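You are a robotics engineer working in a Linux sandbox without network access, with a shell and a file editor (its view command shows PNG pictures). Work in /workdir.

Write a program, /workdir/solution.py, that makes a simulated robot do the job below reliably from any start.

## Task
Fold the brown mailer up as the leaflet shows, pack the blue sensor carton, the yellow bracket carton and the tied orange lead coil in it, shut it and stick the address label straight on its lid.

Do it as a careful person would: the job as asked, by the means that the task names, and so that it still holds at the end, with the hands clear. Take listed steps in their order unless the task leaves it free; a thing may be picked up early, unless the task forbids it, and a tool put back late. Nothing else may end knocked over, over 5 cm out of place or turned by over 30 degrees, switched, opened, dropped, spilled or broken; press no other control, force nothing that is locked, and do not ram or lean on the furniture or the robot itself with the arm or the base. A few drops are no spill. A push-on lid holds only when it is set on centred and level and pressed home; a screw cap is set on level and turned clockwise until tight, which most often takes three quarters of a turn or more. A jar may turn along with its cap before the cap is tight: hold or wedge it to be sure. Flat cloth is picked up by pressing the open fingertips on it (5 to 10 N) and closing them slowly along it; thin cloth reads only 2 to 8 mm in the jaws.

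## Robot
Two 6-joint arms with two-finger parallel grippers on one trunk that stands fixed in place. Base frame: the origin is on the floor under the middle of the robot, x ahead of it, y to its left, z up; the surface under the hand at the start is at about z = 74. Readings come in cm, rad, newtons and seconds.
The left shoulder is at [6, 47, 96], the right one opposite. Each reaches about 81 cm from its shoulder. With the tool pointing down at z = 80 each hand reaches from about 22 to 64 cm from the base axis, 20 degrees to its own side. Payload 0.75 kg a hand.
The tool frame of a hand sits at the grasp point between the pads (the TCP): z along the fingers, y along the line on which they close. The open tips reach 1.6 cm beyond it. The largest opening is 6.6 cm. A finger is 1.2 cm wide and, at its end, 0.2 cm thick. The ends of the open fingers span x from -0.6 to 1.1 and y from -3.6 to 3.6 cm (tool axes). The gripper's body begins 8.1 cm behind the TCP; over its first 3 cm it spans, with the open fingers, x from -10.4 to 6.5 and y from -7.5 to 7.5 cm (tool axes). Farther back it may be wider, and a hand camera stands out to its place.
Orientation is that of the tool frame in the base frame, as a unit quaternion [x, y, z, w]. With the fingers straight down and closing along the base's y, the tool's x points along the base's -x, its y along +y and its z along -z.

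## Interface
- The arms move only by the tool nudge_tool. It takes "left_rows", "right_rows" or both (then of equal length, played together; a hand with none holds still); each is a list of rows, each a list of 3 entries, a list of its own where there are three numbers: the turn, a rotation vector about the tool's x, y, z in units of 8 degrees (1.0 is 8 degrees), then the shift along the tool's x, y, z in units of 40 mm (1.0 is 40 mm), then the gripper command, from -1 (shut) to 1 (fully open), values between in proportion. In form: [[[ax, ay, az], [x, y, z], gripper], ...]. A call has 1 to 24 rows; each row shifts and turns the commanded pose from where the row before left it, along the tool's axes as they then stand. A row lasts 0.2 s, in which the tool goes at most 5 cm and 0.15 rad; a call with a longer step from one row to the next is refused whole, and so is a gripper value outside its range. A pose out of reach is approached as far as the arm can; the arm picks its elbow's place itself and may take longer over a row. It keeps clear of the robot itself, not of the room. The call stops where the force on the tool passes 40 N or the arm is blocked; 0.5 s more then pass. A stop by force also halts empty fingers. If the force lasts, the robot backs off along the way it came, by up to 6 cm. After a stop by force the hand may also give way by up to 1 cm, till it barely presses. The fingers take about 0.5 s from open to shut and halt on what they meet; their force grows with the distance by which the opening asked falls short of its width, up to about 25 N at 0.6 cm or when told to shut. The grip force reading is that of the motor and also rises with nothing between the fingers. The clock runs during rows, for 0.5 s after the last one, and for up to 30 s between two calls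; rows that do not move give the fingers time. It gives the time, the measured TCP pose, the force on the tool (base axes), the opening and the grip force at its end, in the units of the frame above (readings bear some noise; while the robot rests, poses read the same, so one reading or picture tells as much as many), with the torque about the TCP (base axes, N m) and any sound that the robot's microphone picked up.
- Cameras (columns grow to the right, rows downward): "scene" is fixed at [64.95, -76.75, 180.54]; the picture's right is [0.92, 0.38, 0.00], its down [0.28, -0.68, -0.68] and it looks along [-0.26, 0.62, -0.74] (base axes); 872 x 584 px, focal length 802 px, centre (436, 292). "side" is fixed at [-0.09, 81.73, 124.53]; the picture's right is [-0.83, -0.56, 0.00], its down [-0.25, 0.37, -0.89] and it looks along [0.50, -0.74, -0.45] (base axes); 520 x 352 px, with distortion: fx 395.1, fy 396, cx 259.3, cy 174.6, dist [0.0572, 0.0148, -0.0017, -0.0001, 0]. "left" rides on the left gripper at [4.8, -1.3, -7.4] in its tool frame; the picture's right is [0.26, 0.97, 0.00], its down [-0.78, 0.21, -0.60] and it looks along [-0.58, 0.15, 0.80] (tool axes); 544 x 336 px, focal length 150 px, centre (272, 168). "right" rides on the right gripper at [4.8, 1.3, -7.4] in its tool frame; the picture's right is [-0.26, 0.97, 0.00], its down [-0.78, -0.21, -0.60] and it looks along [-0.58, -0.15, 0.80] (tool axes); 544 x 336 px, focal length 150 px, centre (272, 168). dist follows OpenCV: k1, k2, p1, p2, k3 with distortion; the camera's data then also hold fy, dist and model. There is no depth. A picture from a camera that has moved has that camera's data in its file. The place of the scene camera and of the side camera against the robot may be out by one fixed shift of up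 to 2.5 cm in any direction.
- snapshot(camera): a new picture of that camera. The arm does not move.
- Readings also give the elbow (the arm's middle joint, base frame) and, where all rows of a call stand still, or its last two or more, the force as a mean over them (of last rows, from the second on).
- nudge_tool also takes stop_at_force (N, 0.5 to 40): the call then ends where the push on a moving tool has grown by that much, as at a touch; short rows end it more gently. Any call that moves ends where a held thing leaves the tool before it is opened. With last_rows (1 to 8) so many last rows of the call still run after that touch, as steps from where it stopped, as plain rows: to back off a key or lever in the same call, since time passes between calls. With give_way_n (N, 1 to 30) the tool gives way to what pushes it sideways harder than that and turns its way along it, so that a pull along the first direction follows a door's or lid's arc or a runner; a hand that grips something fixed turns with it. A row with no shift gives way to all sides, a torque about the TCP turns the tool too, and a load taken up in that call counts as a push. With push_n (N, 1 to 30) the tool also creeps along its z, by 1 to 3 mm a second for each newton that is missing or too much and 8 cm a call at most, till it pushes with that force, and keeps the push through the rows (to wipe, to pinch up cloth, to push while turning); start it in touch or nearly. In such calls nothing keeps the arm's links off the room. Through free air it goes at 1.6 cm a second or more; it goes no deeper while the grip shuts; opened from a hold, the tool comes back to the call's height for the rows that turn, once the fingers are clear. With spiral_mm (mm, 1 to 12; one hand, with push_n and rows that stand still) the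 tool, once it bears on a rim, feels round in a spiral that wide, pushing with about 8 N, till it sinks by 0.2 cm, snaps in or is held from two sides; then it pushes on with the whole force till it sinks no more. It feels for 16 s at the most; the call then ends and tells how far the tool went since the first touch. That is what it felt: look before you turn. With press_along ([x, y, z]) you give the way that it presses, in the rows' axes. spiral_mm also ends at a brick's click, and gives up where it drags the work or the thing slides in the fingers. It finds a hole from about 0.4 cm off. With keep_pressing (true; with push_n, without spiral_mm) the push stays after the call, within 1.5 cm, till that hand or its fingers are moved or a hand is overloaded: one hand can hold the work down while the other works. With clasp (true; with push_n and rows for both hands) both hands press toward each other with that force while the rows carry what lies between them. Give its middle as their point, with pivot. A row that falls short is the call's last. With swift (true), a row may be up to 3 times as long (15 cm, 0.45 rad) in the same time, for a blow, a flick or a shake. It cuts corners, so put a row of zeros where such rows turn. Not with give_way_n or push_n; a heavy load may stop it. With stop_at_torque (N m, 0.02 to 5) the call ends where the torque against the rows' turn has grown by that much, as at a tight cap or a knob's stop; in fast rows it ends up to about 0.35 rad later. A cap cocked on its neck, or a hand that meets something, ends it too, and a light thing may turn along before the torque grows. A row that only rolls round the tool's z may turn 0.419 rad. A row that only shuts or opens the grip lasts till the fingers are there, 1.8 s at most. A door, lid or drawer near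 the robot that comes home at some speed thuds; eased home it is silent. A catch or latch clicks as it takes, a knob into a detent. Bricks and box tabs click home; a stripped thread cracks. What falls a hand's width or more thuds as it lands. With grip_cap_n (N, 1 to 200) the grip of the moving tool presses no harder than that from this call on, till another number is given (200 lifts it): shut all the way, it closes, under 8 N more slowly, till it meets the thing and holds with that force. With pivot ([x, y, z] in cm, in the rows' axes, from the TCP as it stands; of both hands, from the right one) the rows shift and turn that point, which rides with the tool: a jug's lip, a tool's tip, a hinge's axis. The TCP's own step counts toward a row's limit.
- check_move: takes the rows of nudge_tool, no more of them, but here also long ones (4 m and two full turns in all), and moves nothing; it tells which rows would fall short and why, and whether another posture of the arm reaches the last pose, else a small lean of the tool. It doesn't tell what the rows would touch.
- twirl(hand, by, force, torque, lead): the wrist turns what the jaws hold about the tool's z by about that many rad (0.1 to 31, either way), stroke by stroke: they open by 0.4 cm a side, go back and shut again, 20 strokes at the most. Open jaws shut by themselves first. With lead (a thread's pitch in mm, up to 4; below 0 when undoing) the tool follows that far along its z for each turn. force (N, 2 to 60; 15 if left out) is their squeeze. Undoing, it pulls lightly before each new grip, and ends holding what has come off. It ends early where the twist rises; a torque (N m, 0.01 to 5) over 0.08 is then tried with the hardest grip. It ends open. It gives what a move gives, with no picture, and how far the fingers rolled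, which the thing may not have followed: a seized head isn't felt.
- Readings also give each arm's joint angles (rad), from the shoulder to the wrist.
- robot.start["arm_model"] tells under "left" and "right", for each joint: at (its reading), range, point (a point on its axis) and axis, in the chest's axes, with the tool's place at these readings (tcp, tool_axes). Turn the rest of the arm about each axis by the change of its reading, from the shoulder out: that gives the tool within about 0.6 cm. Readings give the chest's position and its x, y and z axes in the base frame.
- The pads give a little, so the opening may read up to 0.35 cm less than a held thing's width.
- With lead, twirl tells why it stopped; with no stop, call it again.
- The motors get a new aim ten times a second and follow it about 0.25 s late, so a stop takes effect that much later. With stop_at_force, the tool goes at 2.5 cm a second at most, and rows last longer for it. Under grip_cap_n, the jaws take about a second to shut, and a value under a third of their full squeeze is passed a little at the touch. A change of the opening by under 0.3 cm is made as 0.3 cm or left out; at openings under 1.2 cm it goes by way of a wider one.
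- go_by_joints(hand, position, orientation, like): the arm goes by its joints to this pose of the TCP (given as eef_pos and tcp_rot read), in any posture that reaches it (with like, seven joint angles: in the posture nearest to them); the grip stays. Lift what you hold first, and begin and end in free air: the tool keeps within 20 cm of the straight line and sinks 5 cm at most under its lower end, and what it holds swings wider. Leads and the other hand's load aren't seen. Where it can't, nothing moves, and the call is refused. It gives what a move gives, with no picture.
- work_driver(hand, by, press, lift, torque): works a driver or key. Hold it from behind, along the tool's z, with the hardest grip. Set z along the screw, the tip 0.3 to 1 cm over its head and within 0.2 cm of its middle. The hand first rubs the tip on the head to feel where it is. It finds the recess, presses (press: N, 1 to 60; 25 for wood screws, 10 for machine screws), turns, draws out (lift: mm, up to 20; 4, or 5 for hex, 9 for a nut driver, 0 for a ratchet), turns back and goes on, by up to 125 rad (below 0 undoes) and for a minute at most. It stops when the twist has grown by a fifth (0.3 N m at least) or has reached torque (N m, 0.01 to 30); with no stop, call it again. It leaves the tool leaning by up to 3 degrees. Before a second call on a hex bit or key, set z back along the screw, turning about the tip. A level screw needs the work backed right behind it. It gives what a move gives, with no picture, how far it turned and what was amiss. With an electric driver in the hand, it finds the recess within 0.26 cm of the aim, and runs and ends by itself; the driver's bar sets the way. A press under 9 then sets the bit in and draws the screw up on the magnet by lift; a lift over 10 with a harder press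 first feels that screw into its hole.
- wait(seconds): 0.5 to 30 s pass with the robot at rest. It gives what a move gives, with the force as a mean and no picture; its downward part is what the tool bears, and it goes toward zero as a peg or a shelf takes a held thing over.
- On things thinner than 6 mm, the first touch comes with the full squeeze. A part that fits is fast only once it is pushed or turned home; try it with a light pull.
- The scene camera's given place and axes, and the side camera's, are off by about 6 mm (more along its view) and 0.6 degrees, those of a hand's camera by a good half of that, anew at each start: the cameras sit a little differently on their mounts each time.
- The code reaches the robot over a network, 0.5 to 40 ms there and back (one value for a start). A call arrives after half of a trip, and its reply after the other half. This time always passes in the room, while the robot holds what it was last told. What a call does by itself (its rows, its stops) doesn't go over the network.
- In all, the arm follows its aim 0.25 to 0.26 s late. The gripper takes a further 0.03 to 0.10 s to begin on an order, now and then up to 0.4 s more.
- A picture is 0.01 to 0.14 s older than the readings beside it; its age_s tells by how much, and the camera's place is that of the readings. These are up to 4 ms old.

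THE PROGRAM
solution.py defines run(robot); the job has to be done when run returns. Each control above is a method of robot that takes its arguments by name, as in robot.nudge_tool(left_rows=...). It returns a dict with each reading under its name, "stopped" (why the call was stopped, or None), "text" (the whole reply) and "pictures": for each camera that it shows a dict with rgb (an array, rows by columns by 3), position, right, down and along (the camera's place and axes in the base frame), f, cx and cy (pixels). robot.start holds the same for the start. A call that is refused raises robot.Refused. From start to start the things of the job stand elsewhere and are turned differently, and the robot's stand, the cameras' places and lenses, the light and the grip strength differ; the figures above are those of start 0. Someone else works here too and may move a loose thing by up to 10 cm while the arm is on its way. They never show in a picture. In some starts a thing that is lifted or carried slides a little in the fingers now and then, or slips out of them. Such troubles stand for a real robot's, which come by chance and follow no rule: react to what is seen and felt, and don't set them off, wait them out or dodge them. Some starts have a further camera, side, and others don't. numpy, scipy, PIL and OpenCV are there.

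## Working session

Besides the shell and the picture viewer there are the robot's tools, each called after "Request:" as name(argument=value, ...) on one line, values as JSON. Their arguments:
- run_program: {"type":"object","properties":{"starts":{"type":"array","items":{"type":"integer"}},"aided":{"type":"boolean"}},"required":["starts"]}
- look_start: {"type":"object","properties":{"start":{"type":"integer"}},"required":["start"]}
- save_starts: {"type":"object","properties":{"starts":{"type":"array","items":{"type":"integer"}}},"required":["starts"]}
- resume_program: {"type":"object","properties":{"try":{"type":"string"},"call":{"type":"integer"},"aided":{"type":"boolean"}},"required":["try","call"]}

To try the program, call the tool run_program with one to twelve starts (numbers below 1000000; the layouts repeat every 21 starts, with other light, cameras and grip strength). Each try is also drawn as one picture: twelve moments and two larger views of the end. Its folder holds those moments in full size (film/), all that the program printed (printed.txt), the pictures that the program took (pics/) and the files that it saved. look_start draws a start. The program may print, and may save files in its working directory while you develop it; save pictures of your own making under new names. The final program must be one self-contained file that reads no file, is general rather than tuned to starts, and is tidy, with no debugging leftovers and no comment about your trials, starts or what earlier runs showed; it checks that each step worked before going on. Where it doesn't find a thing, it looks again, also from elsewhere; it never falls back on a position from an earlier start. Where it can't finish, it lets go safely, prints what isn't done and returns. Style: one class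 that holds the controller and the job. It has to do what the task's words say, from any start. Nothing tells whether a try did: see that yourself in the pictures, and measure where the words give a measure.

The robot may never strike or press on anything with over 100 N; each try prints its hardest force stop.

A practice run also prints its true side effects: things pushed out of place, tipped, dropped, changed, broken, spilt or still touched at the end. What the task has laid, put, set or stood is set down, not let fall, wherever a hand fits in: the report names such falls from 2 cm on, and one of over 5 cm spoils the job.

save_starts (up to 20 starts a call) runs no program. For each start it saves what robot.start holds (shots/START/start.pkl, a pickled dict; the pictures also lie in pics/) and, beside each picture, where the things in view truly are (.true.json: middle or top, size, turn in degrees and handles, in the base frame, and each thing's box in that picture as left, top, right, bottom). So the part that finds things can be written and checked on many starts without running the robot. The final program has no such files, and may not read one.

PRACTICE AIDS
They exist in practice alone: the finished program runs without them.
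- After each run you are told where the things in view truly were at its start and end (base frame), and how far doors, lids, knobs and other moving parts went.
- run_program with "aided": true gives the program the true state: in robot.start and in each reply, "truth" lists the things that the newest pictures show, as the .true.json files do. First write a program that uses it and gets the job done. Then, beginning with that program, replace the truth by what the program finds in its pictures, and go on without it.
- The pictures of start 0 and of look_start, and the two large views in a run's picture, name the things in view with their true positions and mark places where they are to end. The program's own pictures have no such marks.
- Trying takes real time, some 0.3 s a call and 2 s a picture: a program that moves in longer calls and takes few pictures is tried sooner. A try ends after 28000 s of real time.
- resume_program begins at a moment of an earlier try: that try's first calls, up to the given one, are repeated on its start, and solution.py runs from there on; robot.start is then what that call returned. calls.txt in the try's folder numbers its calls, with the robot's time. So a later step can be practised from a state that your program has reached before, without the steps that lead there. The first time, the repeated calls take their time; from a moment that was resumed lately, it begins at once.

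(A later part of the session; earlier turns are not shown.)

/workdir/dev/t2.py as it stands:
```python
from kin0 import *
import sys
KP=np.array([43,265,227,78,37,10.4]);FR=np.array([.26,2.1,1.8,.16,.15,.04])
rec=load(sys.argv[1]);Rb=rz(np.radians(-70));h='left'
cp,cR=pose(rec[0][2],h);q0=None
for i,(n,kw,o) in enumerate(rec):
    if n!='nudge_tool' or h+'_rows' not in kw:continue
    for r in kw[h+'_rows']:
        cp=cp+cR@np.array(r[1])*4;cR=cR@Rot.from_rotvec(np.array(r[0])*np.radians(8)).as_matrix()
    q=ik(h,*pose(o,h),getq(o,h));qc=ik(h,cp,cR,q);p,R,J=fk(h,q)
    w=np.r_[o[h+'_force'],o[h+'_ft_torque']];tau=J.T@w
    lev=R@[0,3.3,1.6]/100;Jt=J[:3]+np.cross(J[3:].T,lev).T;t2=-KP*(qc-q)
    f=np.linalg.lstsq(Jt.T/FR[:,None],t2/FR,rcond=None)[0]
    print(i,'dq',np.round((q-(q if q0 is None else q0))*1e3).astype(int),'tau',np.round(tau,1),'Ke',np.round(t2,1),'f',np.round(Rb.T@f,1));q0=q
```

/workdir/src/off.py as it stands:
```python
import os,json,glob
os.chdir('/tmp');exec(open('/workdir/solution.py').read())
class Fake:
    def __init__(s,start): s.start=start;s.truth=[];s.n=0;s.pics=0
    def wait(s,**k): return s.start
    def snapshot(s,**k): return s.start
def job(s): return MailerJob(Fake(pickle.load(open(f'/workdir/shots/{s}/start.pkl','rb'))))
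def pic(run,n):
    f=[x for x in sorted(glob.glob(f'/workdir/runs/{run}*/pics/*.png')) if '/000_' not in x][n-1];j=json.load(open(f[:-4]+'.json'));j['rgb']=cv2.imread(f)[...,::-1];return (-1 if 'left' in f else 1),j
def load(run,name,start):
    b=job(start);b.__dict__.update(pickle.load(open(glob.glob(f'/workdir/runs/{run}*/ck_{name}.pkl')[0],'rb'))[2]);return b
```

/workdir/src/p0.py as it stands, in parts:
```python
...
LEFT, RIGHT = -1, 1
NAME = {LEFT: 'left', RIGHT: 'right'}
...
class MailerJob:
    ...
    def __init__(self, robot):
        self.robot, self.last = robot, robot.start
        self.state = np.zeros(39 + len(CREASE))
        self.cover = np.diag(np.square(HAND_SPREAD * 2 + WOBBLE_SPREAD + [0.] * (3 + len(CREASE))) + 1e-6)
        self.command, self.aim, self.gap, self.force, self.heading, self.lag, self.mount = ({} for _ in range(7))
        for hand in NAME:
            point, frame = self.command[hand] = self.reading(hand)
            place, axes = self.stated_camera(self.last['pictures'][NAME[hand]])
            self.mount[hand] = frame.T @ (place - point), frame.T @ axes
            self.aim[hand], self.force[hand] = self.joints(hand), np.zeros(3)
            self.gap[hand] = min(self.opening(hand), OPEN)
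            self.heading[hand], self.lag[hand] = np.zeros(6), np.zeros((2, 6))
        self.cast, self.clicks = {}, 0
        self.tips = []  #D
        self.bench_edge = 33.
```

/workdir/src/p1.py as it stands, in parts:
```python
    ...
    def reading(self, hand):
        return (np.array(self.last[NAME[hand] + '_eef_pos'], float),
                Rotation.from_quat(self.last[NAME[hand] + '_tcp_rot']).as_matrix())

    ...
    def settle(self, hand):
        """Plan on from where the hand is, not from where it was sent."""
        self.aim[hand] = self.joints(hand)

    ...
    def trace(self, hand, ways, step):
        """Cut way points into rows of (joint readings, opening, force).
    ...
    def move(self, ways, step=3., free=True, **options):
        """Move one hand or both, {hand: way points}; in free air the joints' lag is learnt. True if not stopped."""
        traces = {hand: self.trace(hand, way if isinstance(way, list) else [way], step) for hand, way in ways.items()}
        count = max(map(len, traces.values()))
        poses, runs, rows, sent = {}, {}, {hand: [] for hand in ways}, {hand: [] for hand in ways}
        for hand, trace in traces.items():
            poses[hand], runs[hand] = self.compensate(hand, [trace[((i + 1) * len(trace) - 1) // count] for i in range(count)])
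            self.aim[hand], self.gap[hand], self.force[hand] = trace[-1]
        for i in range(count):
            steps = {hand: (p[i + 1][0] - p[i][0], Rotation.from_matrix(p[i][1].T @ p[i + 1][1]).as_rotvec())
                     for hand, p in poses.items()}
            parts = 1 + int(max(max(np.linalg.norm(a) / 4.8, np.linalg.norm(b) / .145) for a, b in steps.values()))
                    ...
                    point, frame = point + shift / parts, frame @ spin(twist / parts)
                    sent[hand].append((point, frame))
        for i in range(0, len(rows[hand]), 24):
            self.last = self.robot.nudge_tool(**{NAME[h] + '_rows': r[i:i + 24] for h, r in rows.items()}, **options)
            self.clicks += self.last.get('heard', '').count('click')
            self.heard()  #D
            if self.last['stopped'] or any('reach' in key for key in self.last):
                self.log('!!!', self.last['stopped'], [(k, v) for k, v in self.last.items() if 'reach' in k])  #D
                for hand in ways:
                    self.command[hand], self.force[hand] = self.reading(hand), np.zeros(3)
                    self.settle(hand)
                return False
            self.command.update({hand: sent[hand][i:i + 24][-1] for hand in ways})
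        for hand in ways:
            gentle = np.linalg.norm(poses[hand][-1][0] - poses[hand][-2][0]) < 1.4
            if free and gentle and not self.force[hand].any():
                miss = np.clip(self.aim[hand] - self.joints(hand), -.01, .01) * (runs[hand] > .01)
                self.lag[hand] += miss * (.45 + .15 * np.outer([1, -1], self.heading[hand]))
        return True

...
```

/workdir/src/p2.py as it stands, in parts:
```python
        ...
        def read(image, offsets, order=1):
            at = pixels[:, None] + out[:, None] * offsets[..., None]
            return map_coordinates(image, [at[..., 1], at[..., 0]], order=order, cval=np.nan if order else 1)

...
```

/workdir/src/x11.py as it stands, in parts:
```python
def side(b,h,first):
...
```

```bash
cd /workdir/src; cat p3.py; cat x2.py x11.py xh.py dev.py mk.py
```

```text
    # ------------------------------------------------------------------ basic skills

    def calibrate(self):
        """Look at the flat blank from several postures, to learn where the hands truly are."""
        for u, v, distance, side, lean in ((13, 6, 20, 90, 5), (14, 8, 20, 0, 10), (6, 8, 16, -90, 25), (2, 0, 20, -90, 45)):
            self.move({hand: self.gaze([hand * u, v, 0], distance, inward(hand, lean, side)) for hand in NAME})
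            for hand in NAME:
                view = self.snap(hand)
                self.sight_fingertips(view)
                self.absorb(view)

    def land(self, hand, p, finger=0):
        """Lower a fingertip from just above p until something bears it."""
        for depth in (.4, .8, 1.2, 1.6):
            self.go(hand, np.subtract(p, depth * UP), finger=finger, step=.4, free=False)
            if self.tip(hand, finger)[2] > p[2] - depth + .2:
                break
        self.rep('land', hand, finger=finger)  #D
        self.settle(hand)

    def hold(self, hand, u, v, frame, gap, force=22.):
        """Pin the card to the bench with the fingertips."""
        self.move({hand: [dict(p=[u, v, max(self.tip(hand)[2], 7)], R=frame, gap=gap), dict(p=[u, v, 2.5]),
                          dict(p=[u, v, 1], step=.8)]})
        self.land(hand, [u, v, CARD])
        self.go(hand, F=-force * UP, rows=2)

    def rise(self, *hands, height=9.):
        """Ease off, and draw the tools back along themselves to that height."""
        ways = {}
        for hand in hands:
            self.settle(hand)
            tip, along = self.tip(hand), self.pose(hand)[1][:, 2]
            ways[hand] = [dict(F=[0, 0, 0], rows=2), dict(p=tip + along * min((height - tip[2]) / min(along[2], -.5), 0))]
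        self.move(ways)

    def glide(self, hand, spot, frame, gap):
        """Bring the outer fingertip inward just over the bench until the card's edge at that spot stops it."""
        out, spot = hand * U, np.array([*spot, 0.])
        way = dict(finger=-hand, gap=gap, R=frame)
        self.move({hand: [dict(way, p=spot + 2.4 * out + 4 * UP), dict(way, p=spot + 2.4 * out + .7 * UP, step=1.2)]})
        self.land(hand, spot + 2.4 * out, -hand)
        spot[2], correction = self.tip(hand, -hand)[2], np.zeros(3)
        for ahead, height in ((1.9, .35), (1.3, .25), (.7, .17), (-.5, .1), (-1.1, .1), (-1.7, .1)):
            goal = spot + ahead * out + height * UP
            self.go(hand, goal + correction, finger=-hand, step=.5, free=False)
            correction += (goal - self.tip(hand, -hand)) * [0, 1, .8]
            self.rep('glide', hand, finger=-hand)  #D
            if ahead < 0 and (self.tip(hand, -hand) - spot) @ out < .3:
                break
        self.settle(hand)
        caught = self.tip(hand, -hand)[2] < spot[2] + .35
        self.move({hand: [dict(F=-2 * out - 6 * UP, rows=2), dict(F=-8 * out - 3 * UP, rows=2)]}, free=False)
        self.rep('seated', hand, finger=-hand)  #D
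        return caught

    def poke(self, hand, length, top, force=7.):
        """Raise a flat flap by its free edge: push toward its crease and carry the edge up by friction."""
        out, hold = hand * U, self.force[-hand] * UP
        hinge = self.tip(hand, -hand) - length * out
        for _ in range(4):
            self.settle(hand)
            arm = self.tip(hand, -hand) - hinge
            now, radius = np.arctan2(arm[2], arm @ out), np.hypot(arm[2], arm @ out)
            self.log('   lever %.0f r %.1f' % (np.degrees(now), radius), self.tip(hand, -hand), self.felt(hand).round())  #D
            if now > top - .2 or radius < length - .9:
                break
            ways = [dict(F=-force * out - 2 * UP, rows=2)] if now < .05 else []
            for angle in np.linspace(now, min(now + .5, top), 6)[1:]:
                ray, round_ = np.cos(angle) * out + np.sin(angle) * UP, np.cos(angle) * UP - np.sin(angle) * out
                ways.append(dict(p=hinge + radius * ray, finger=-hand, F=1.5 * round_ - force * ray))
            self.move({hand: ways, -hand: [dict(F=hold + .6 * force * out, rows=2), dict(rows=len(ways) - 1)]}, free=False)
        self.settle(hand)
        self.move({hand: [dict(F=[0, 0, 0], rows=2), dict(p=hinge + (length + 1.3) * out + 2.5 * UP, finger=-hand, step=1.5)],
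                   -hand: [dict(F=hold, rows=2), dict(rows=2)]}, free=False)
        return hinge

    def from_base(self, way):
        """A way point given in the base frame, with z above the bench, in the mailer's frame."""
        axes = self.mailer_frame()[1]
        return {key: self.local(np.add(value, BENCH_Z * UP)) if key == 'p' else axes.T @ value if key in 'RF' else value
                for key, value in way.items()}

    def drag(self, x, y, spots):
        """One stroke: slide and turn the blank toward its working place under a fingertip of each hand."""
        origin, axes = self.mailer_frame()
        swing = np.clip(wrap(-np.pi / 2 - self.state[PLACE[2]]), -1.1, 1.1)
        pivot, goal = self.world(4 * V), np.array([x + 4, y, BENCH_Z])
        arms = self.world(spots) - pivot
        paths = np.array([pivot + arms] + [goal + arms @ spin(UP, a).T for a in np.linspace(0, swing, 5)]) - BENCH_Z * UP
        nearest = max(self.bench_edge + 3, 25)
        cost = 5 * np.maximum(nearest - paths[..., 0].min(0), 0) + np.maximum(paths[..., 0].max(0) - 45, 0)
        chosen = {hand: ((-hand * paths[..., 1]).min(0) - cost - .1 * np.abs(paths[-1, :, 0] - x)).argmax() for hand in NAME}
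        frames = {hand: axes.T @ tool(180, 6, hand * 105) for hand in NAME}
        self.move({hand: dict(p=spots[chosen[hand]] + 8 * UP, R=frames[hand], gap=0) for hand in NAME})
        for hand in NAME:
            self.hold(hand, *spots[chosen[hand]][:2], frames[hand], 0, 7)
        ways = {}
        for hand in NAME:
            path = paths[:, chosen[hand]] + self.tip(hand)[2] * UP
            ways[hand] = [self.from_base(dict(p=a + (b - a) * t, F=-7 * UP + 2.5 * unit(b - a + 1e-6) - hand * V))
                          for a, b, parts in zip(path, path[1:], [1 + int(np.linalg.norm(goal - pivot) / 1.5)] + [1 + int(3 * abs(swing))] * 4)
                          for t in np.arange(1, parts + 1) / parts if np.linalg.norm(b - a) > .1 or b is not path[-1]]
        self.move(ways, step=4, free=False)
        self.rep('dragged', LEFT, RIGHT)  #D
        self.rise(*NAME)
        self.state[PLACE] = [*(goal - spin(UP, swing) @ axes @ (4 * V))[:2], self.state[PLACE[2]] + swing]
        self.expect(shift=.7 + .08 * np.linalg.norm(goal - pivot) + abs(swing), yaw=2 + 5 * abs(swing))

    def inspect(self, hand, target, lean=40., distance=13.):
        self.move({hand: self.gaze(target, distance, inward(hand, lean))})
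        return self.look(hand)

    # ------------------------------------------------------------------ walls and ears

    def pinch_ear(self, end):
        """Stand the left ear of the front (-1) or back (+1) wall up and pinch it. The ear's angle, or None."""
        if not self.glide(LEFT, (-14, end * 7.9), inward(LEFT, 20), 3.5):
            return None
        root = self.poke(LEFT, 5, .92)[0]
        lean, pitch = (12, -35) if end > 0 else (2, 45)
        under = [dict(p=[root - out, end * 7.9, z], R=inward(LEFT, tilt, pitch=t * pitch), finger=1)
                 for out, z, tilt, t in ((6, .55, 42, 0), (4.4, .55, 42, 0), (3.2, 1.1, 42, 0), (2, 2, 25, 0),
                                         (1, 2.6, lean + 4, .2), (.2 + 2.8 * np.tan(np.radians(lean)), 2.8, lean, 1))]
        self.move({LEFT: under + [dict(gap=0, finger=1, rows=4), dict(rows=2)]}, step=1, free=False)
        self.rep('pinch', LEFT)  #D
        self.peek('pinched')  #D
        self.settle(LEFT)
        return 90 - lean if self.opening(LEFT) > .08 else None

    def crank_wall(self, end, ear, x):
        """Fold a wall over onto the floor by its pinched ear, so that it springs back upright; halfway, slide to x."""
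        hinge, root = np.array([0, end * 5.65, CARD / 2]), np.array([-9, 0, CARD / 2])
        tip, frame = self.tip(LEFT), self.pose(LEFT)[1]
        slide = self.local([x, *self.world(0 * UP)[1:]])

        def bent(angle, slid=1.):
            own = turn(V, np.interp(angle, *EAR_PATH[end]) - ear)
            wall = turn(U, end * angle)
            return dict(p=hinge + wall @ (root + own @ (tip - root) - hinge) + .2 * UP + slid * slide, R=wall @ own @ frame)

        self.rise(RIGHT, height=5)
        self.hold(RIGHT, 18.5, -1, inward(RIGHT, 15, 90), 0, 9)
        self.move({LEFT: [bent(a, 0) for a in range(5, 61, 5)]}, free=False)
        if np.linalg.norm(slide) > .5:
            self.move({LEFT: bent(60), RIGHT: dict(p=self.tip(RIGHT) + slide, F=2.5 * unit(slide) - 8 * UP)}, step=1.2, free=False)
            self.go(RIGHT, F=-10 * UP)
        arc = [bent(a) for a in range(65, 166, 5)]
        self.move({LEFT: arc + [dict(rows=2)]}, free=False)
        self.rep('cranked', LEFT)  #D
        self.peek('cranked')  #D
        self.last = self.robot.wait(seconds=25)
        self.peek('dwelt')  #D
        self.move({LEFT: arc[-2:6:-1] + [dict(gap=2.5, rows=3), dict(p=arc[7]['p'] - 8 * arc[7]['R'][:, 2])]}, free=False)
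        self.state[PLACE[0]] = x

    def fold_ear(self, hand, end):
        """Push an ear in round its upright crease, far enough that it springs back to nearly square."""
        wall = turn(U, end * self.angle('back' if end > 0 else 'front'))

        def beside(radius, angle, height):
            a = np.radians(angle)
            return end * 5.65 * V + wall @ [hand * (9 + radius * np.cos(a)), end * height, radius * np.sin(a)] + CARD / 2 * UP

        frame = inward(hand, 52, -105, 168 if end > 0 else 180)
        self.move({hand: [dict(p=[hand * 16.5, end * 11.5, 7.5], R=frame, gap=0), dict(p=beside(6.8, -55, 2.4), step=2)]})
        arc = [beside(*way) for way in ((4.3, -45, 1.9), (3.7, -15, 1.8), (3.7, 15, 2.2), (3.8, 40, 2.7), (3.9, 65, 3.1), (4, 90, 3),
                                        (4.1, 112, 2.6), (4.2, 132, 2.2), (4.3, 146, 1.9))]
        self.move({hand: [dict(p=p, rows=4 if i < 5 else 2) for i, p in enumerate(arc)]}, free=False)
        self.last = self.robot.wait(seconds=4)
        self.rep('ear', hand)  #D
        self.peek('ear')  #D
        self.move({hand: [dict(p=beside(4, 115, 1.8)), dict(p=beside(4, 60, 1.8)), dict(p=[hand * 17, end * 3, 5])]}, step=2, free=False)

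    def pinch_front(self, hand):
        """Take the front wall from above, to hold the mailer by it. True if there is card in the jaws."""
        v = self.on_panel('front', 0, -9)[1]
        self.move({hand: [dict(p=[hand * 8, v, 10], R=inward(hand, 15, 180), gap=4, F=[0, 0, 0]), dict(p=[hand * 6, v, 7]),
                          dict(p=[hand * 5, v, 3.2], step=1)]})
        self.move({hand: [dict(gap=0, rows=3), dict(rows=2)]}, free=False)
        self.settle(hand)
        self.go(hand, F=-16 * UP, rows=2, free=False)
        self.rep('front pinch', hand)  #D
        return .08 < self.opening(hand) < .5

    def slide(self, hand, x, y):
        """Slide the mailer by its pinched front wall to that place, square to the robot."""
        self.settle(hand)
        tip = self.tip(hand)
        self.go(hand, F=[0, 0, 0], rows=2, free=False)
        self.state[PLACE] = x, y, -np.pi / 2
        self.move({hand: [dict(p=tip + .2 * UP, R=inward(hand, 15, 180), step=1), dict(p=tip, F=-16 * UP, rows=2)]}, free=False)

    def let_go(self, hand, gap=3.5, height=12.):
        self.settle(hand)
        self.move({hand: [dict(F=[0, 0, 0], rows=2), dict(gap=gap, rows=3)]}, free=False)
        self.rise(hand, height=height)

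    def nudge_back(self, hand):
        """Push the back wall upright from behind, so that its ears lie low enough for the side wall to close over them."""
        frame = inward(hand, 65, -105, 198)
        behind = [dict(p=[hand * 17, 9.5, 7.5], R=frame, gap=0), dict(p=[hand * 13, 9.2, 5]), dict(p=[hand * 8.3, 8.9, 4.6])]
        self.move({hand: behind}, step=2)
        self.move({hand: [dict(p=[hand * 8.2, 5.6, 4.6], step=.8), dict(rows=3), *behind[::-1]]}, step=2, free=False)
        self.expect({'back': 85}, 4, shift=.3, yaw=1.5)

    @staticmethod
    def roll_ways(hand, path, **more):
        return [dict(p=[hand * u, -.3, z], R=inward(hand, lean, pitch=pitch), gap=gap, finger=hand, **more)
                for u, z, lean, gap, pitch in path]

    def get_under(self, hand, pivot):
        """Tip the mailer about its far edge by the pinched front wall, and put a fingertip under the raised flap."""
        self.settle(-hand)
        entry, tip, frame = self.roll_ways(hand, ROLL_ENTRY), self.tip(-hand), self.pose(-hand)[1]
        edge, most = -hand * pivot * U, 290 / (pivot + 21)

        def tipped(part):
            roll = turn(V, -hand * most * part)
            return dict(p=edge + roll @ (tip - edge) + .3 * part * UP, R=roll @ frame, F=[0, 0, 0])

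        self.move({hand: entry[:2]}, step=2)
        self.move({-hand: [tipped(part) for part in (0, .3, .6, .85, 1)]}, free=False)
        self.move({hand: entry[2:4]}, step=1)
        self.peek('under')  #D
        self.move({-hand: [tipped(part) for part in (.7, .4, .15, 0)] + [dict(F=-16 * UP, rows=2)],
                   hand: [dict(entry[4], rows=4), dict(rows=2)]}, free=False)

    def squeeze_wall(self, hand):
        """Close the jaws on the foot of the rolled wall, rising so that its tabs ride over the floor. Its thickness."""
        for attempt in range(3):
            ways = self.roll_ways(hand, [(u, z + .3 * attempt * i, *rest) for i, (u, z, *rest) in enumerate(ROLL_SQUEEZE)], rows=2)
            for _ in range(4):
                if self.move({hand: ways}, free=False):
                    break
                ways = ways[-1:]
            self.rep('squeezed', hand)  #D
            self.peek()  #D
            if self.opening(hand) < 1.2:
                break
            self.move({hand: [dict(gap=3.7, finger=-hand, rows=2), *self.roll_ways(hand, ROLL_OVER[-1:])]}, step=1, free=False)
        return self.opening(hand)

    def seat_wall(self, hand):
        """Draw the squeezed inner wall down by friction until its tabs are in the slots, then press its top."""
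        self.settle(hand)
        middle = self.tip(hand)
        down = [dict(gap=.6, F=3 * hand * U, rows=3), dict(p=[*middle[:2], .9], F=4 * hand * U - 16 * UP, rows=5), dict(rows=2)]
        self.move({hand: down}, free=False)
        self.rep('drawn', hand)  #D
        self.peek()  #D
        self.settle(hand)
        self.move({hand: [dict(F=[0, 0, 0], rows=2), dict(gap=3.6, rows=2), dict(p=[*middle[:2], 7.8], step=2)]}, free=False)
        self.peek('caught')  #D
        for across, along in ((.15, 0), (.45, -1.5), (-.1, 1.5)):
            if self.clicks < 2:
                spot = np.array([middle[0] - hand * across, middle[1] + along, 6.2])
                self.move({hand: [dict(p=spot + 1.4 * UP, gap=.5, rows=3), dict(p=spot, step=.6), dict(F=-20 * UP, rows=3),
                                  dict(rows=2)]}, free=False)
                self.rep('top', hand)  #D
                self.rise(hand, height=8)

    def roll_wall(self, hand):
        """Roll a raised side flap over the ears, and lock its tabs in their slots. True if both clicked."""
        self.clicks = 0
        for _ in range(3):
            self.move({hand: self.roll_ways(hand, ROLL_OVER)}, step=1, free=False)
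            self.peek('rolled')  #D
            thickness = self.squeeze_wall(hand)
            if .6 < thickness < 1.2:
                self.seat_wall(hand)
            self.let_go(hand, gap=4.5)
            if self.clicks >= 2 or thickness <= .6:
                break
            self.move({hand: self.roll_ways(hand, [(16, 13, 40, 0, 0), (18.6, 6, 50, 0, 0)])})
        return self.clicks >= 2
def overview(b,*hands):
    b.move({h:b.gaze([h*9,-4,2],15,inward(h,40)) for h in hands});return b.look(*hands)
def floor_hold(b):
    R=inward(RIGHT,0,90,pitch=10*(b.state[PLACE[0]]>37));b.go(RIGHT,[9,-2,12],R,gap=OPEN);b.hold(RIGHT,5.6,-1.5,R,OPEN)
def flap_hold(b,hand):
    b.go(hand,[hand*19,-2,12],inward(hand,12,180),gap=OPEN);b.hold(hand,hand*18.5,0,inward(hand,12,180),OPEN,22)
def need(b,n,a):
    assert b.angle(n)>a,n
def walls(b):
    for end,n in((1,'back'),(-1,'front')):
        if end<0 or isinstance(b,globals().get('Dry',int)):
            floor_hold(b);b.expect(shift=.2,yaw=1);b.inspect(LEFT,[-10,5*end,0])
            e=b.pinch_ear(end);assert e;b.ck(n+'pinch')
        else: e=78
        b.crank_wall(end,e,41)
        b.expect({n:85,(n+' ear',LEFT):-25,(n+' ear',RIGHT):-12},10,shift=.7,yaw=3);b.expect({'lid':0},3);b.rise(RIGHT,height=13);overview(b,LEFT,RIGHT);b.ck(n);b.peek();need(b,n,78)
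def ears(b):
    for h in (LEFT,RIGHT):
        flap_hold(b,-h)
        for end,n in((1,'back ear'),(-1,'front ear')):
            b.fold_ear(h,end);b.peek('after');assert b.true_state()[1].get((n,h),70)>60;b.expect({(n,h):73},shift=.3,yaw=1);b.expect({'back':b.angle('back'),'front':b.angle('front')},6)
        b.rise(-h)
    overview(b,LEFT,RIGHT);b.ck('ears');b.peek();need(b,'back',65)
def sides(b,h):
    R=inward(-h,20,90,pitch=8);b.go(-h,[-h*7,-2,12],R,gap=0);b.hold(-h,-h*3.8,-.7,R,0)
    b.expect(shift=.2,yaw=1);b.inspect(h,[h*14,-2,0]);b.ck('held')
def side2(b,h):
    assert b.roll_wall(h)
    b.roll2(h);b.ck('pinched')
def experiment(b):
    b.roll2(LEFT)
def side(b,h,first):
    assert b.pinch_front(-h)
    if not first: b.slide(-h,40,11.3)
    b.expect({'front':89},2,shift=.5,yaw=2)
    if first: b.nudge_back(h)
    b.inspect(h,[h*11,-3,2]);b.get_under(h,21.3 if first else 9.5)
    ok=b.roll_wall(h);b.let_go(-h)
    b.expect({('outer',h):90,('ridge',h):82,('inner',h):97,('front ear',h):90,('back ear',h):90},.5,shift=.5,yaw=1.5);b.expect({'back':87},3)
    b.move({k:b.gaze([k*9,-4,2],15,inward(k,40)) for k in NAME});b.look(*NAME);b.peek();b.ck(NAME[h]);assert ok or isinstance(b,globals().get('Dry',int))
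def experiment(b):
    side(b,RIGHT,False)
def way(hand,u,z,lean,gap,pitch,v=-.3): return dict(p=[hand*u,v,z],R=inward(hand,lean,pitch=pitch),gap=gap,finger=hand)
def show(b,hand,tag,cam='scene'):
    b.robot.snapshot(camera=cam);m,a=b.true_state()
    b.log(b.robot.n,tag,'tip',b.tip(hand,hand).round(1),'F',b.felt(hand).round(),'gap %.1f %.0f'%(b.opening(hand),b.last[NAME[hand]+'_finger_force']),m['centre'],m['yaw'],m['tilt'],'ORI',[round(a.get((k,hand),-99)) for k in('outer','ridge','inner')],'ears',[round(a.get((k,hand),-99)) for k in('front ear','back ear')],'walls',[round(a.get(k,-99)) for k in('front','back')])
def st(b,hand,*ws,cam='scene',free=False):
    b.move({hand:[way(hand,*w) for w in ws]},step=1,free=free);show(b,hand,ws[-1][:2],cam)

    # dev harness
    def log(self,*a):
        with open('log.txt','a') as f: f.write(' '.join(str(x) for x in a)+'\n')
    def heard(self):
        s=[v for k,v in self.last.items() if 'sound' in k or 'hear' in k]
        if s: self.log('   SOUND',self.robot.n,s)
    def short(self,n): return n if isinstance(n,str) else n[0].replace('front ','f').replace('back ','b')+'LR'[n[1]>0]
    def true_state(self):
        th={t['name']:t for t in self.robot.truth};m=th.get('brown mailer');ang={}
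        for n in CREASE:
            k=n if isinstance(n,str) else NAME[n[1]]+' '+n[0]
            k=k.replace('outer','outer wall').replace('inner','inner wall').replace('ridge','wall top').replace('wing','lid wing').replace('tuck','tuck flap')
            if k in('front','back'):k+=' wall'
            if 'brown mailer '+k in th: ang[n]=th['brown mailer '+k]['now']
        return m,ang
    def tell(self,tag=''):
        m,ang=self.true_state()
        if m: self.log(f' #{self.robot.n} pic{self.robot.pics} {tag} TRUE',m['centre'][:2],m['yaw'],'tilt %s'%m['tilt'] if m['tilt'] else '',' '.join(f'{self.short(n)}={a:.0f}' for n,a in ang.items() if abs(a)>1.5))
    def peek(self,tag='',cam='scene'):
        self.robot.snapshot(camera=cam);self.tell(tag)
    def seen(self,view,state,miss,fits):
        m,ang=self.true_state();im=cv2.resize(np.ascontiguousarray(view['rgb'][...,::-1]),None,fx=2,fy=2,interpolation=cv2.INTER_CUBIC)
        for P,c in zip(self.dbg,((0,0,255),(0,255,0))):
            for p in P: cv2.circle(im,tuple(int(x) for x in np.clip(p*2+1,-99,2000)),1,c,-1)
        os.makedirs('fit',exist_ok=True);cv2.imwrite('fit/%03d.jpg'%self.robot.pics,im)
        e=state[PLACE]*[1,1,180/np.pi]
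        self.log(f' look pic{self.robot.pics} {NAME[view["hand"]][0]}','ok' if fits else 'BAD',len(miss),'%.2f'%(np.median(np.abs(miss)) if len(miss) else 9),e.round(1),('err %s'%(e-[*m['centre'][:2],m['yaw']]).round(1)) if m else '',
            ' '.join(f'{self.short(n)}={np.degrees(state[i]):.0f}'+(f'({ang[n]:.0f})' if n in ang else '') for n,i in CREASE.items() if abs(state[i])>.06 or abs(ang.get(n,0))>3))
    def rep(self,tag,*hands,finger=0):
        for h in hands:
            self.log(f'  {self.robot.n} t={self.last["time"]:.0f} {tag} {NAME[h][0]} tip',self.tip(h,finger).round(1),'err',(self.pose(h)[0]-self.pose(h,self.aim[h])[0]).round(1),'F',self.felt(h).round(0),'gap',self.opening(h),self.last[NAME[h]+'_finger_force'])
    def cheat(self):
        m,ang=self.true_state();self.state[PLACE]=[*m['centre'][:2],np.radians(m['yaw'])]
    def ck(self,name):
        d={k:v for k,v in self.__dict__.items() if k not in('robot','last','dbg')}
        pickle.dump((self.robot.n,self.robot.pics,d),open(f'ck_{name}.pkl','wb'));self.log('== ck',name,self.robot.n,'t=%.0f'%self.last['time'])

import os,pickle,base64,zlib,traceback
np.set_printoptions(precision=2,suppress=True,linewidth=200)
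class Rec:
    def __init__(s,r):
        s._r=r;s.start=r.start;s.Refused=r.Refused;s._f=open('rec.pkl','wb');s.n=0;s.pics=0;s.truth=r.start.get('truth',[])
    def __getattr__(s,n):
        def f(**kw):
            out=getattr(s._r,n)(**kw);s.n+=1
            if out.get('pictures'): s.pics+=1;s.truth=out.get('truth',[])
            pickle.dump((s.n,n,kw,{k:v for k,v in out.items() if k!='pictures'}),s._f);s._f.flush();return out
        return f
def run(robot):
    r=Rec(robot)
    if RESUME:
        b=MailerJob.__new__(MailerJob);r.n,r.pics,d=pickle.loads(zlib.decompress(base64.b64decode(RESUME)));b.clicks=0;b.__dict__.update(d);b.robot=r
        b.last=robot.start if 'left_eef_pos' in robot.start else r.wait(seconds=.5)
    else: b=MailerJob(r)
    try: experiment(b)
    except Exception: b.log('EXC',*[l.strip() for l in traceback.format_exc().split('\n') if 'File' in l or 'Error' in l or 'Refused' in l][1:])
    b.log('end t=%.0f calls %d'%(b.last['time'],r.n))
# mk.py exp.py [run_prefix ckname]
import sys,glob,base64,zlib,pickle
src=''.join(open(f).read() for f in sorted(glob.glob('/workdir/src/p[0-9].py')))+open('/workdir/src/dev.py').read()
res=''
if len(sys.argv)>2:
    f=glob.glob(f'/workdir/runs/{sys.argv[2]}*/ck_{sys.argv[3]}.pkl')[0];raw=open(f,'rb').read();res=base64.b64encode(zlib.compress(raw)).decode();print(f,'call',pickle.loads(raw)[0])
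open('/workdir/solution.py','w').write(src+f'RESUME={res!r}\n'+open(sys.argv[1]).read())
compile(open('/workdir/solution.py').read(),'s','exec')
```

View /workdir/start0/pics/000_scene.png

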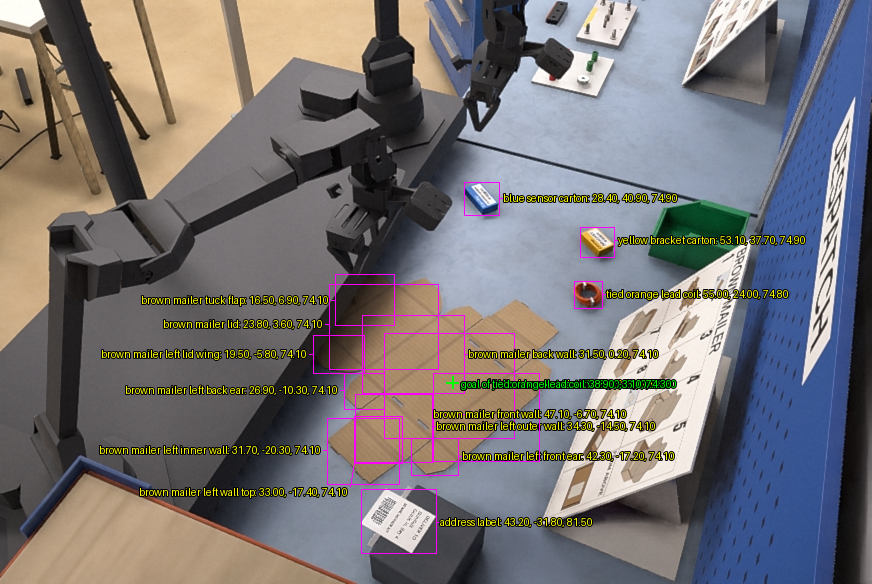

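```bash
cd /workdir; ls runs | tail -22; cat L; cat txt.py; cat sheet.py; cat src/t2.py; cat src/dry.py; cat runs/053*/log.txt | cut -c1-220
```

```text
033_start20
034_start20
035_start20
036_start20
037_start20
038_start20
039_start20
040_start20
041_start20
042_start20
043_start20
044_start20
045_start20
046_start20
047_start20
048_start20
049_start20
050_start20
051_start20
052_start20
053_start20
054_start20
#!/bin/bash
d=$(ls -d /workdir/runs/* | tail -1); echo $d; cat $d/log.txt | cut -c1-${1:-170}
import glob,pickle,sys
with open(glob.glob('/workdir/runs/%s*/rec.pkl'%sys.argv[1])[0],'rb') as h:
    while True:
        try: n,name,kw,out=pickle.load(h)
        except EOFError: break
        if name=='snapshot': continue
        L=[l for l in out['text'].split('\n') if not l.startswith(('left_','right_','time','chest','truth'))]
        L=[l for l in L if l.strip() and 'picture' not in l and 'joints allow' not in l]
        if L: print(n,[l[:150] for l in L],[k for k in out if not k.startswith(('left ','right ','left_','right_','chest','time','stopped','text','truth'))])
import sys,glob,cv2,numpy as np
# sheet.py run cam cols scale [crop x0,y0,x1,y1 | -] [from to]
run,cam,cols,sc=sys.argv[1],sys.argv[2],int(sys.argv[3]),float(sys.argv[4])
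d=sorted(glob.glob(f'/workdir/runs/*'))[-1] if run=='last' else glob.glob(f'/workdir/runs/{run}*')[0]
fs=[f for f in sorted(glob.glob(d+'/pics/*.png')) if any(f.endswith('_'+c+'.png') for c in cam.split(','))]
num=lambda f:int(f.split('/')[-1].split('_')[0])
fs.sort(key=num)
if len(sys.argv)>6:
    if ',' in sys.argv[6]: fs=[f for f in fs if num(f) in map(int,sys.argv[6].split(','))]
    else: fs=[f for f in fs if int(sys.argv[6])<=num(f)<=(int(sys.argv[7]) if len(sys.argv)>7 else 1e9)]
else: fs=[f for f in fs if num(f)>0]
ims=[]
for f in fs:
    im=cv2.imread(f)
    if len(sys.argv)>5 and sys.argv[5]!='-':
        x0,y0,x1,y1=map(int,sys.argv[5].split(','));im=im[y0:y1,x0:x1]
    im=cv2.resize(im,None,fx=sc,fy=sc,interpolation=cv2.INTER_AREA if sc<1 else cv2.INTER_CUBIC)
    if ims and im.shape!=ims[0].shape: im=cv2.resize(im,ims[0].shape[1::-1],interpolation=cv2.INTER_AREA)
    im=(255*(im/255.)**0.8).astype('u1')
    cv2.putText(im,f.split('/')[-1][:-4],(3,13),0,.45,(0,255,255),1);ims.append(im)
while len(ims)%cols: ims.append(ims[0]*0)
cv2.imwrite('/workdir/v/s.png',np.vstack([np.hstack(ims[i:i+cols]) for i in range(0,len(ims),cols)]))
print(d,len(fs))
exec(open('/workdir/src/dry.py').read())
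import sys
b=dry(41,6);b.bench_edge=20
if len(sys.argv)>1:
    d=pickle.loads(zlib.decompress(base64.b64decode(RESUME)))[2];b.__dict__.update(d)
try: experiment(b)
except RuntimeError as e: print(traceback.format_exc()[-500:])
exec(open('/workdir/src/off.py').read())
import sys
from scipy.spatial import cKDTree
def box(x,y,s): 
    g=[np.linspace(a,b,int((b-a)/.8)+2) for a,b in(x,y,s)];P=np.array(np.meshgrid(*g)).reshape(3,-1).T;P[:,2]=1.6-P[:,2];return P
def hull(h,g):
    H=dict(rail=box((-2.2,3),(-7.5,7.5),(8.8,11.3)),cam=box((3,6.3),(h*1.3-2,h*1.3+2),(8.5,12.5)),d405=np.vstack([box((-11.5,-6.5),(-2.3,2.3),(11.2,15.5)),box((-6.5,-2),(-1.5,1.5),(11.2,14))]),wrist=box((-3,3),(-3,3),(11.3,24)))
    H['finger']=np.vstack([box((-.3-.33*t,.85+.26*t),(g/2+.087*t,g/2+.2+.49*t),(s,s+.01))*[1,k,1] for k in(-1,1) for s in np.arange(0,8.8,.7) for t in[min(s,6.7)]])
    return H
class Dry(MailerJob):
    skip=()
    def log(s,*a):
        if a[0]=='unreachable': print(a[0],a[1],a[2].get('p'),a[3],np.degrees(a[4]).round())
    def peek(s,*a): pass
    def ck(s,n): pass
    def true_state(s): return dict(centre=[0,0],yaw=0,tilt=0),{}
    def look(s,*h): return len(h)
    def joints(s,h): return s.aim[h] if h in s.aim else MailerJob.joints(s,h)
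    def opening(s,h): return max(s.gap.get(h,6.6),.18)
    def land(s,h,p,finger=0): s.go(h,p,finger=finger)
    def cloud(s,h,q,g):
        p,R=s.pose(h,q);return {k:s.world(p+v@R.T) for k,v in hull(h,g).items()}
    def move(s,ways,step=3.,free=True,**o):
        T={h:s.trace(h,w if isinstance(w,list) else [w],step) for h,w in ways.items()};N=max(map(len,T.values()));worst={}
        pts={}
        for n,(F,sh) in s.panels(s.state).items():
            O=np.array(PANELS[n][3],'f4');G=np.mgrid[O[:,0].min():O[:,0].max()+.01:.4,O[:,1].min():O[:,1].max()+.01:.4].reshape(2,-1).T
            G=G[[cv2.pointPolygonTest(O,(float(a),float(b)),False)>=0 for a,b in G]] if n not in CACHE else CACHE[n];CACHE[n]=G;pts[n]=cKDTree(G@F[:,:2].T+sh)
        def w(k,d): worst[k]=min(worst.get(k,9),d)
        for i in range(N):
            C={h:s.cloud(h,*(T[h][((i+1)*len(T[h])-1)//N][:2] if h in T else (s.aim[h],s.gap[h]))) for h in NAME}
            for h in T:
                q=T[h][((i+1)*len(T[h])-1)//N][0];mg=np.minimum(q-JOINT_LOW,JOINT_HIGH-q);w((NAME[h][0],'limit%d'%(mg.argmin()+1)),mg.min()*5);other=cKDTree(np.vstack(list(C[-h].values())))
                for k,P in C[h].items():
                    w((NAME[h][0],k,'hand'),other.query(P,distance_upper_bound=3)[0].min()-.5)
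                    w((NAME[h][0],k,'plate'),np.maximum(P[:,0]-17.3,P[:,2]-83.3).min())
                    w((NAME[h][0],k,'block'),np.maximum(P[:,1]+25,P[:,2]-81.8).min())
                    if k!='finger': w((NAME[h][0],k,'table'),P[:,2].min()-74.3)
                    for n,t in pts.items():
                        if k!='finger' or (free and n not in('floor',) and t.data[:,2].max()>75): w((NAME[h][0],k,s.short(n)),t.query(P,distance_upper_bound=3)[0].min()-.4)
        for h,t in T.items(): s.aim[h],s.gap[h],s.force[h]=t[-1]
        bad={' '.join(k):round(float(d),1) for k,d in worst.items() if d<.6}
        f=sys._getframe(1);names=[]
        while f and len(names)<3 and f.f_code.co_name!='<module>': names.append(f'{f.f_code.co_name}:{f.f_lineno}');f=f.f_back
        if bad and not names[0].startswith(('go','land','rise')): print('<'.join(names),bad)
        return True
CACHE={}
def dry(x,y,**ang):
    b=Dry(Fake(pickle.load(open('/workdir/shots/20/start.pkl','rb'))));b.state[PLACE]=[x,y,-np.pi/2]
    for h in NAME: b.aim[h]=b.solve(h,np.array([h*20,0,16.]),inward(h,35))
    return b
  151 t=303 front pinch r tip [ 5.3 -5.9  2.8] err [ 0.3 -0.  -0.3] F [-6.  3. 14.] gap 0.18 32.9
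 look pic34 l ok 215 0.25 [ 41.1   6.3 -92.2] err [-0.  -0.  -0.2] front=88(89) back=86(85) fearL=86 bearL=83 fearR=72(85) bearR=75(88)
 #159 pic35 under TRUE [41.3, 6.2] -92.0 tilt 7 front=86 back=84 fearL=80 fearR=85 bearR=88 ridgeR=2
 #163 pic36 rolled TRUE [41.3, 6.0] -92.0  front=88 back=84 fearL=89 bearL=89 outerL=89 ridgeL=90 innerL=73 fearR=85 bearR=88
  164 t=328 squeezed l tip [-8.4 -0.7  1.7] err [ 0.4 -0.4 -0.1] F [ 3.  0. -4.] gap 0.91 11.1
 #165 pic37  TRUE [41.1, 6.3] -91.0  front=88 back=84 fearL=90 bearL=90 outerL=90 ridgeL=69 innerL=111 fearR=85 bearR=88
 #167 pic38 caught TRUE [41.1, 6.3] -91.0  front=88 fearL=90 bearL=90 outerL=90 ridgeL=79 innerL=100 fearR=85 bearR=88
   SOUND 168 ['click, click']
  168 t=334 top l tip [-8.8 -0.7  6.3] err [-0.5 -0.   0.1] F [-2.  1. 19.] gap 0.39 0.0
 look pic39 l BAD 335 0.75 [ 41.1   6.3 -92.3] err [-0.   0.  -1.3] front=89 back=88 fearL=90(90) bearL=90 outerL=90(90) ridgeL=82(80) innerL=97(99) fearR=70(85) bearR=76(88)
 look pic40 r BAD 343 0.75 [ 41.1   6.3 -91.5] err [-0.   0.  -0.5] front=89 back=88 fearL=90(90) bearL=90 outerL=90(90) ridgeL=82(80) innerL=97(99) fearR=73(85) bearR=76(88)
 #177 pic41  TRUE [41.1, 6.3] -91.0 tilt 1 fearL=90 outerL=90 ridgeL=80 innerL=99 fearR=85 bearR=88
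== ck left 177 t=345
  180 t=352 front pinch l tip [-5.3 -5.7  3. ] err [-0.3 -0.1 -0.2] F [ 1.  2. 10.] gap 0.18 33.0
 look pic42 r ok 294 0.50 [ 40.   11.5 -89.9] err [0.  0.  0.1] front=89(90) back=89(88) fearL=90(90) bearL=90(90) outerL=90(90) ridgeL=82(80) innerL=97(99) fearR=74 bearR=76
 #188 pic43 under TRUE [40.2, 11.9] -89.0 tilt 10 front=90 back=88 fearL=90 bearL=90 outerL=90 ridgeL=80 innerL=99 outerR=-5
 #192 pic44 rolled TRUE [40.3, 12.0] -89.0  front=90 fearL=90 outerL=90 ridgeL=80 innerL=99 fearR=89 bearR=89 outerR=89 ridgeR=98 innerR=59
  193 t=373 squeezed r tip [ 8.6 -0.3  1.6] err [-0.2  0.  -0.2] F [ 7. -4.  2.] gap 0.86 27.6
 #194 pic45  TRUE [40.2, 11.9] -89.0  front=90 fearL=90 outerL=90 ridgeL=80 innerL=99 fearR=90 bearR=90 outerR=90 ridgeR=70 innerR=110
 #196 pic46 caught TRUE [40.2, 11.7] -89.0  front=90 fearL=90 outerL=90 ridgeL=80 innerL=99 fearR=90 outerR=90 ridgeR=69 innerR=109
  197 t=379 top r tip [8.5 0.  6.1] err [ 0.   0.3 -0.1] F [-8.  4. 16.] gap 0.44 0.0
  199 t=383 top r tip [ 8.3 -0.1  6.1] err [ 0.2  0.1 -0.1] F [-5.  1. 18.] gap 0.47 0.5
  201 t=387 top r tip [9.  0.1 6.2] err [0.2 0.3 0. ] F [-1.  1. 16.] gap 0.49 1.1
  203 t=390 top r tip [ 8.6 -2.6  6.1] err [ 0.2  0.1 -0.1] F [-5.  2. 16.] gap 0.44 0.0
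  205 t=394 top r tip [8.7 1.5 6.1] err [ 0.3  0.3 -0.1] F [-7.  3. 16.] gap 0.44 0.1
 look pic47 l ok 383 0.50 [ 40.1  11.7 -89.9] err [ 0.  -0.   0.1] front=90 back=89 fearL=90(90) bearL=90 outerL=90(90) ridgeL=82(80) innerL=97(99) fearR=90(90) bearR=90 outerR=90(90) ridgeR=82(70) innerR=97(108)
 look pic48 r ok 402 0.50 [ 40.2  11.6 -89.7] err [ 0.1 -0.1  0.3] front=90 back=89 fearL=90(90) bearL=90 outerL=90(90) ridgeL=82(80) innerL=97(99) fearR=90(90) bearR=90 outerR=90(90) ridgeR=82(70) innerR=97(108)
 #214 pic49  TRUE [40.1, 11.7] -90.0  fearL=90 outerL=90 ridgeL=80 innerL=99 fearR=90 outerR=90 ridgeR=70 innerR=108
== ck right 214 t=405
EXC File "solution.py", line 868, in experiment File "solution.py", line 866, in side AssertionError
end t=405 calls 214
```

```bash
cd /workdir/src; python3 - <<'E'
s=open('p1.py').read()
s=s.replace("""        traces = {hand: self.trace(hand, way if isinstance(way, list) else [way], step) for hand, way in ways.items()}
""","""        ways, self.slack = {**self.slack, **ways}, {}
        traces = {hand: self.trace(hand, way if isinstance(way, list) else [way], step) for hand, way in ways.items()}
""")
s=s.replace("""                for hand in ways:
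                    self.command[hand], self.force[hand] = self.reading(hand), np.zeros(3)
                    self.settle(hand)
                return False
""","""                self.command = {hand: self.reading(hand) for hand in NAME}
                self.slack = {hand: {} for hand in NAME if hand not in ways}
                for hand in ways:
                    self.force[hand] = np.zeros(3)
                    self.settle(hand)
                return False
""")
open('p1.py','w').write(s)
s=open('p0.py').read()
s=s.replace("self.cast, self.clicks = {}, 0","self.cast, self.slack, self.clicks = {}, {}, 0")
open('p0.py','w').write(s)
s=open('dev.py').read()
s=s.replace("b.clicks=0;","b.clicks=0;b.slack={};")
open('dev.py','w').write(s)
s=open('x11.py').read()
s=s.replace("    side(b,RIGHT,False)","    side(b,LEFT,True);side(b,RIGHT,False)")
open('x11.py','w').write(s)
E
python3 mk.py x11.py 038 ears; grep -n "stop" /workdir/runs/049*/log.txt | head; python3 /workdir/txt.py 049 | head
```

```text
/workdir/runs/038_start20/ck_ears.pkl call 148
7:!!! stopped in row 1 (left hand): the held thing left the tool; the commanded pose is now the measured one []
221 ['stopped in row 1 (left hand): the held thing left the tool; the commanded pose is now the measured one'] []
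```

Request:
resume_program(try="038_start20", call=148, aided=true)

```text
start 20: the program ran to its end; ended at 422 s after 72 calls; force stops 2, the hardest at 42 N; side effects: none; picture: runs/055_start20/film.png
truly, at the start (base frame, cm): brown mailer middle [31.3, 0.2, 74.1], turned -87.0 degrees; blue sensor carton middle [35.0, 38.4, 74.9], turned -115.0 degrees; brown mailer inside top [31.7, 0.3, 74.3], turned -87.0 degrees; yellow bracket carton middle [44.7, 23.5, 74.9], turned 130.0 degrees; tied orange lead coil middle [64.7, 34.0, 74.8], turned -112.0 degrees; address label middle [27.2, -33.1, 81.5], turned -118.0 degrees; brown mailer back wall middle [39.8, 0.7, 74.1], turned to -0.0 degrees (shut 90.0, open 0.0); brown mailer right back ear middle [40.3, -10.8, 74.1], turned to 0.0 degrees (shut 90.0, open 0.0); brown mailer right outer wall middle [32.0, -12.0, 74.1], turned to -0.0 degrees (shut 90.0, open 0.0); brown mailer right wall top middle [32.2, -15.2, 74.1], turned to 0.0 degrees (shut 90.0, open 0.0); brown mailer front wall middle [22.8, -0.2, 74.1], turned to 0.0 degrees (shut 90.0, open 0.0); brown mailer right front ear middle [23.5, -11.7, 74.1], turned to -0.0 degrees (shut 90.0, open 0.0); brown mailer lid middle [48.2, 1.2, 74.1], turned to -0.0 degrees (shut 90.0, open 0.0); brown mailer right inner wall middle [32.3, -18.4, 74.1], turned to 0.0 degrees (shut 90.0, open 0.0); brown mailer right lid wing middle [48.9, -9.1, 74.1], turned to 0.0 degrees (shut 90.0, open 0.0); brown mailer left back ear middle [39.0, 12.2, 74.1], turned to 0.0 degrees (shut 90.0, open 0.0)
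truly, at the end (base frame, cm): brown mailer middle [41.1, 6.5, 74.3], turned -91.0 degrees; blue sensor carton middle [35.0, 38.4, 74.9], turned -115.0 degrees; brown mailer inside top [41.5, 6.5, 74.4], turned -91.0 degrees; yellow bracket carton middle [51.3, 23.0, 74.9], turned 124.0 degrees; tied orange lead coil middle [64.7, 34.0, 74.8], turned -112.0 degrees; address label middle [27.2, -33.1, 81.5], turned -118.0 degrees; brown mailer left wall top middle [41.2, 19.6, 79.0], turned to 31.1 degrees (shut 90.0, open 0.0); brown mailer left inner wall middle [41.2, 17.2, 80.8], turned to 66.3 degrees (shut 90.0, open 0.0); brown mailer left lid wing middle [48.1, 16.9, 85.5], turned to -1.3 degrees (shut 90.0, open 0.0); brown mailer right lid wing middle [47.8, -3.8, 85.7], turned to 0.0 degrees (shut 90.0, open 0.0); brown mailer right inner wall middle [40.8, -12.2, 74.2], turned to 1.1 degrees (shut 90.0, open 0.0); brown mailer left outer wall middle [41.2, 17.7, 76.4], turned to 51.1 degrees (shut 90.0, open 0.0); brown mailer right wall top middle [40.9, -9.0, 74.2], turned to 1.0 degrees (shut 90.0, open 0.0); brown mailer right front ear middle [37.7, -2.6, 77.2], turned to 85.2 degrees (shut 90.0, open 0.0); brown mailer left front ear middle [37.9, 15.8, 77.0], turned to 85.7 degrees (shut 90.0, open 0.0); brown mailer left back ear middle [44.6, 15.7, 77.2], turned to 85.3 degrees (shut 90.0, open 0.0)
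truly, parts that move: brown mailer back wall turns from 90 (shut) to 0 (open) degrees: -0 at the start, -0 to 84.7 on the way, 84.1 at the end; brown mailer right back ear turns from 90 (shut) to 0 (open) degrees: 0 at the start, 0 to 87.6 on the way, 87.4 at the end; brown mailer right outer wall turns from 90 (shut) to 0 (open) degrees: -0 at the start, -3.5 to 0.1 on the way, -3.1 at the end; brown mailer right wall top turns from 90 (shut) to 0 (open) degrees: 0 at the start, 0 to 2.1 on the way, 1 at the end; brown mailer front wall turns from 90 (shut) to 0 (open) degrees: 0 at the start, 0 to 89.3 on the way, 88.8 at the end; brown mailer right front ear turns from 90 (shut) to 0 (open) degrees: -0 at the start, -0 to 85.5 on the way, 85.2 at the end; brown mailer lid turns from 90 (shut) to 0 (open) degrees: -0 at the start, -0 to -0 on the way, 0 at the end; brown mailer right inner wall turns from 90 (shut) to 0 (open) degrees: 0 at the start, 0 to 1.6 on the way, 1.1 at the end
```

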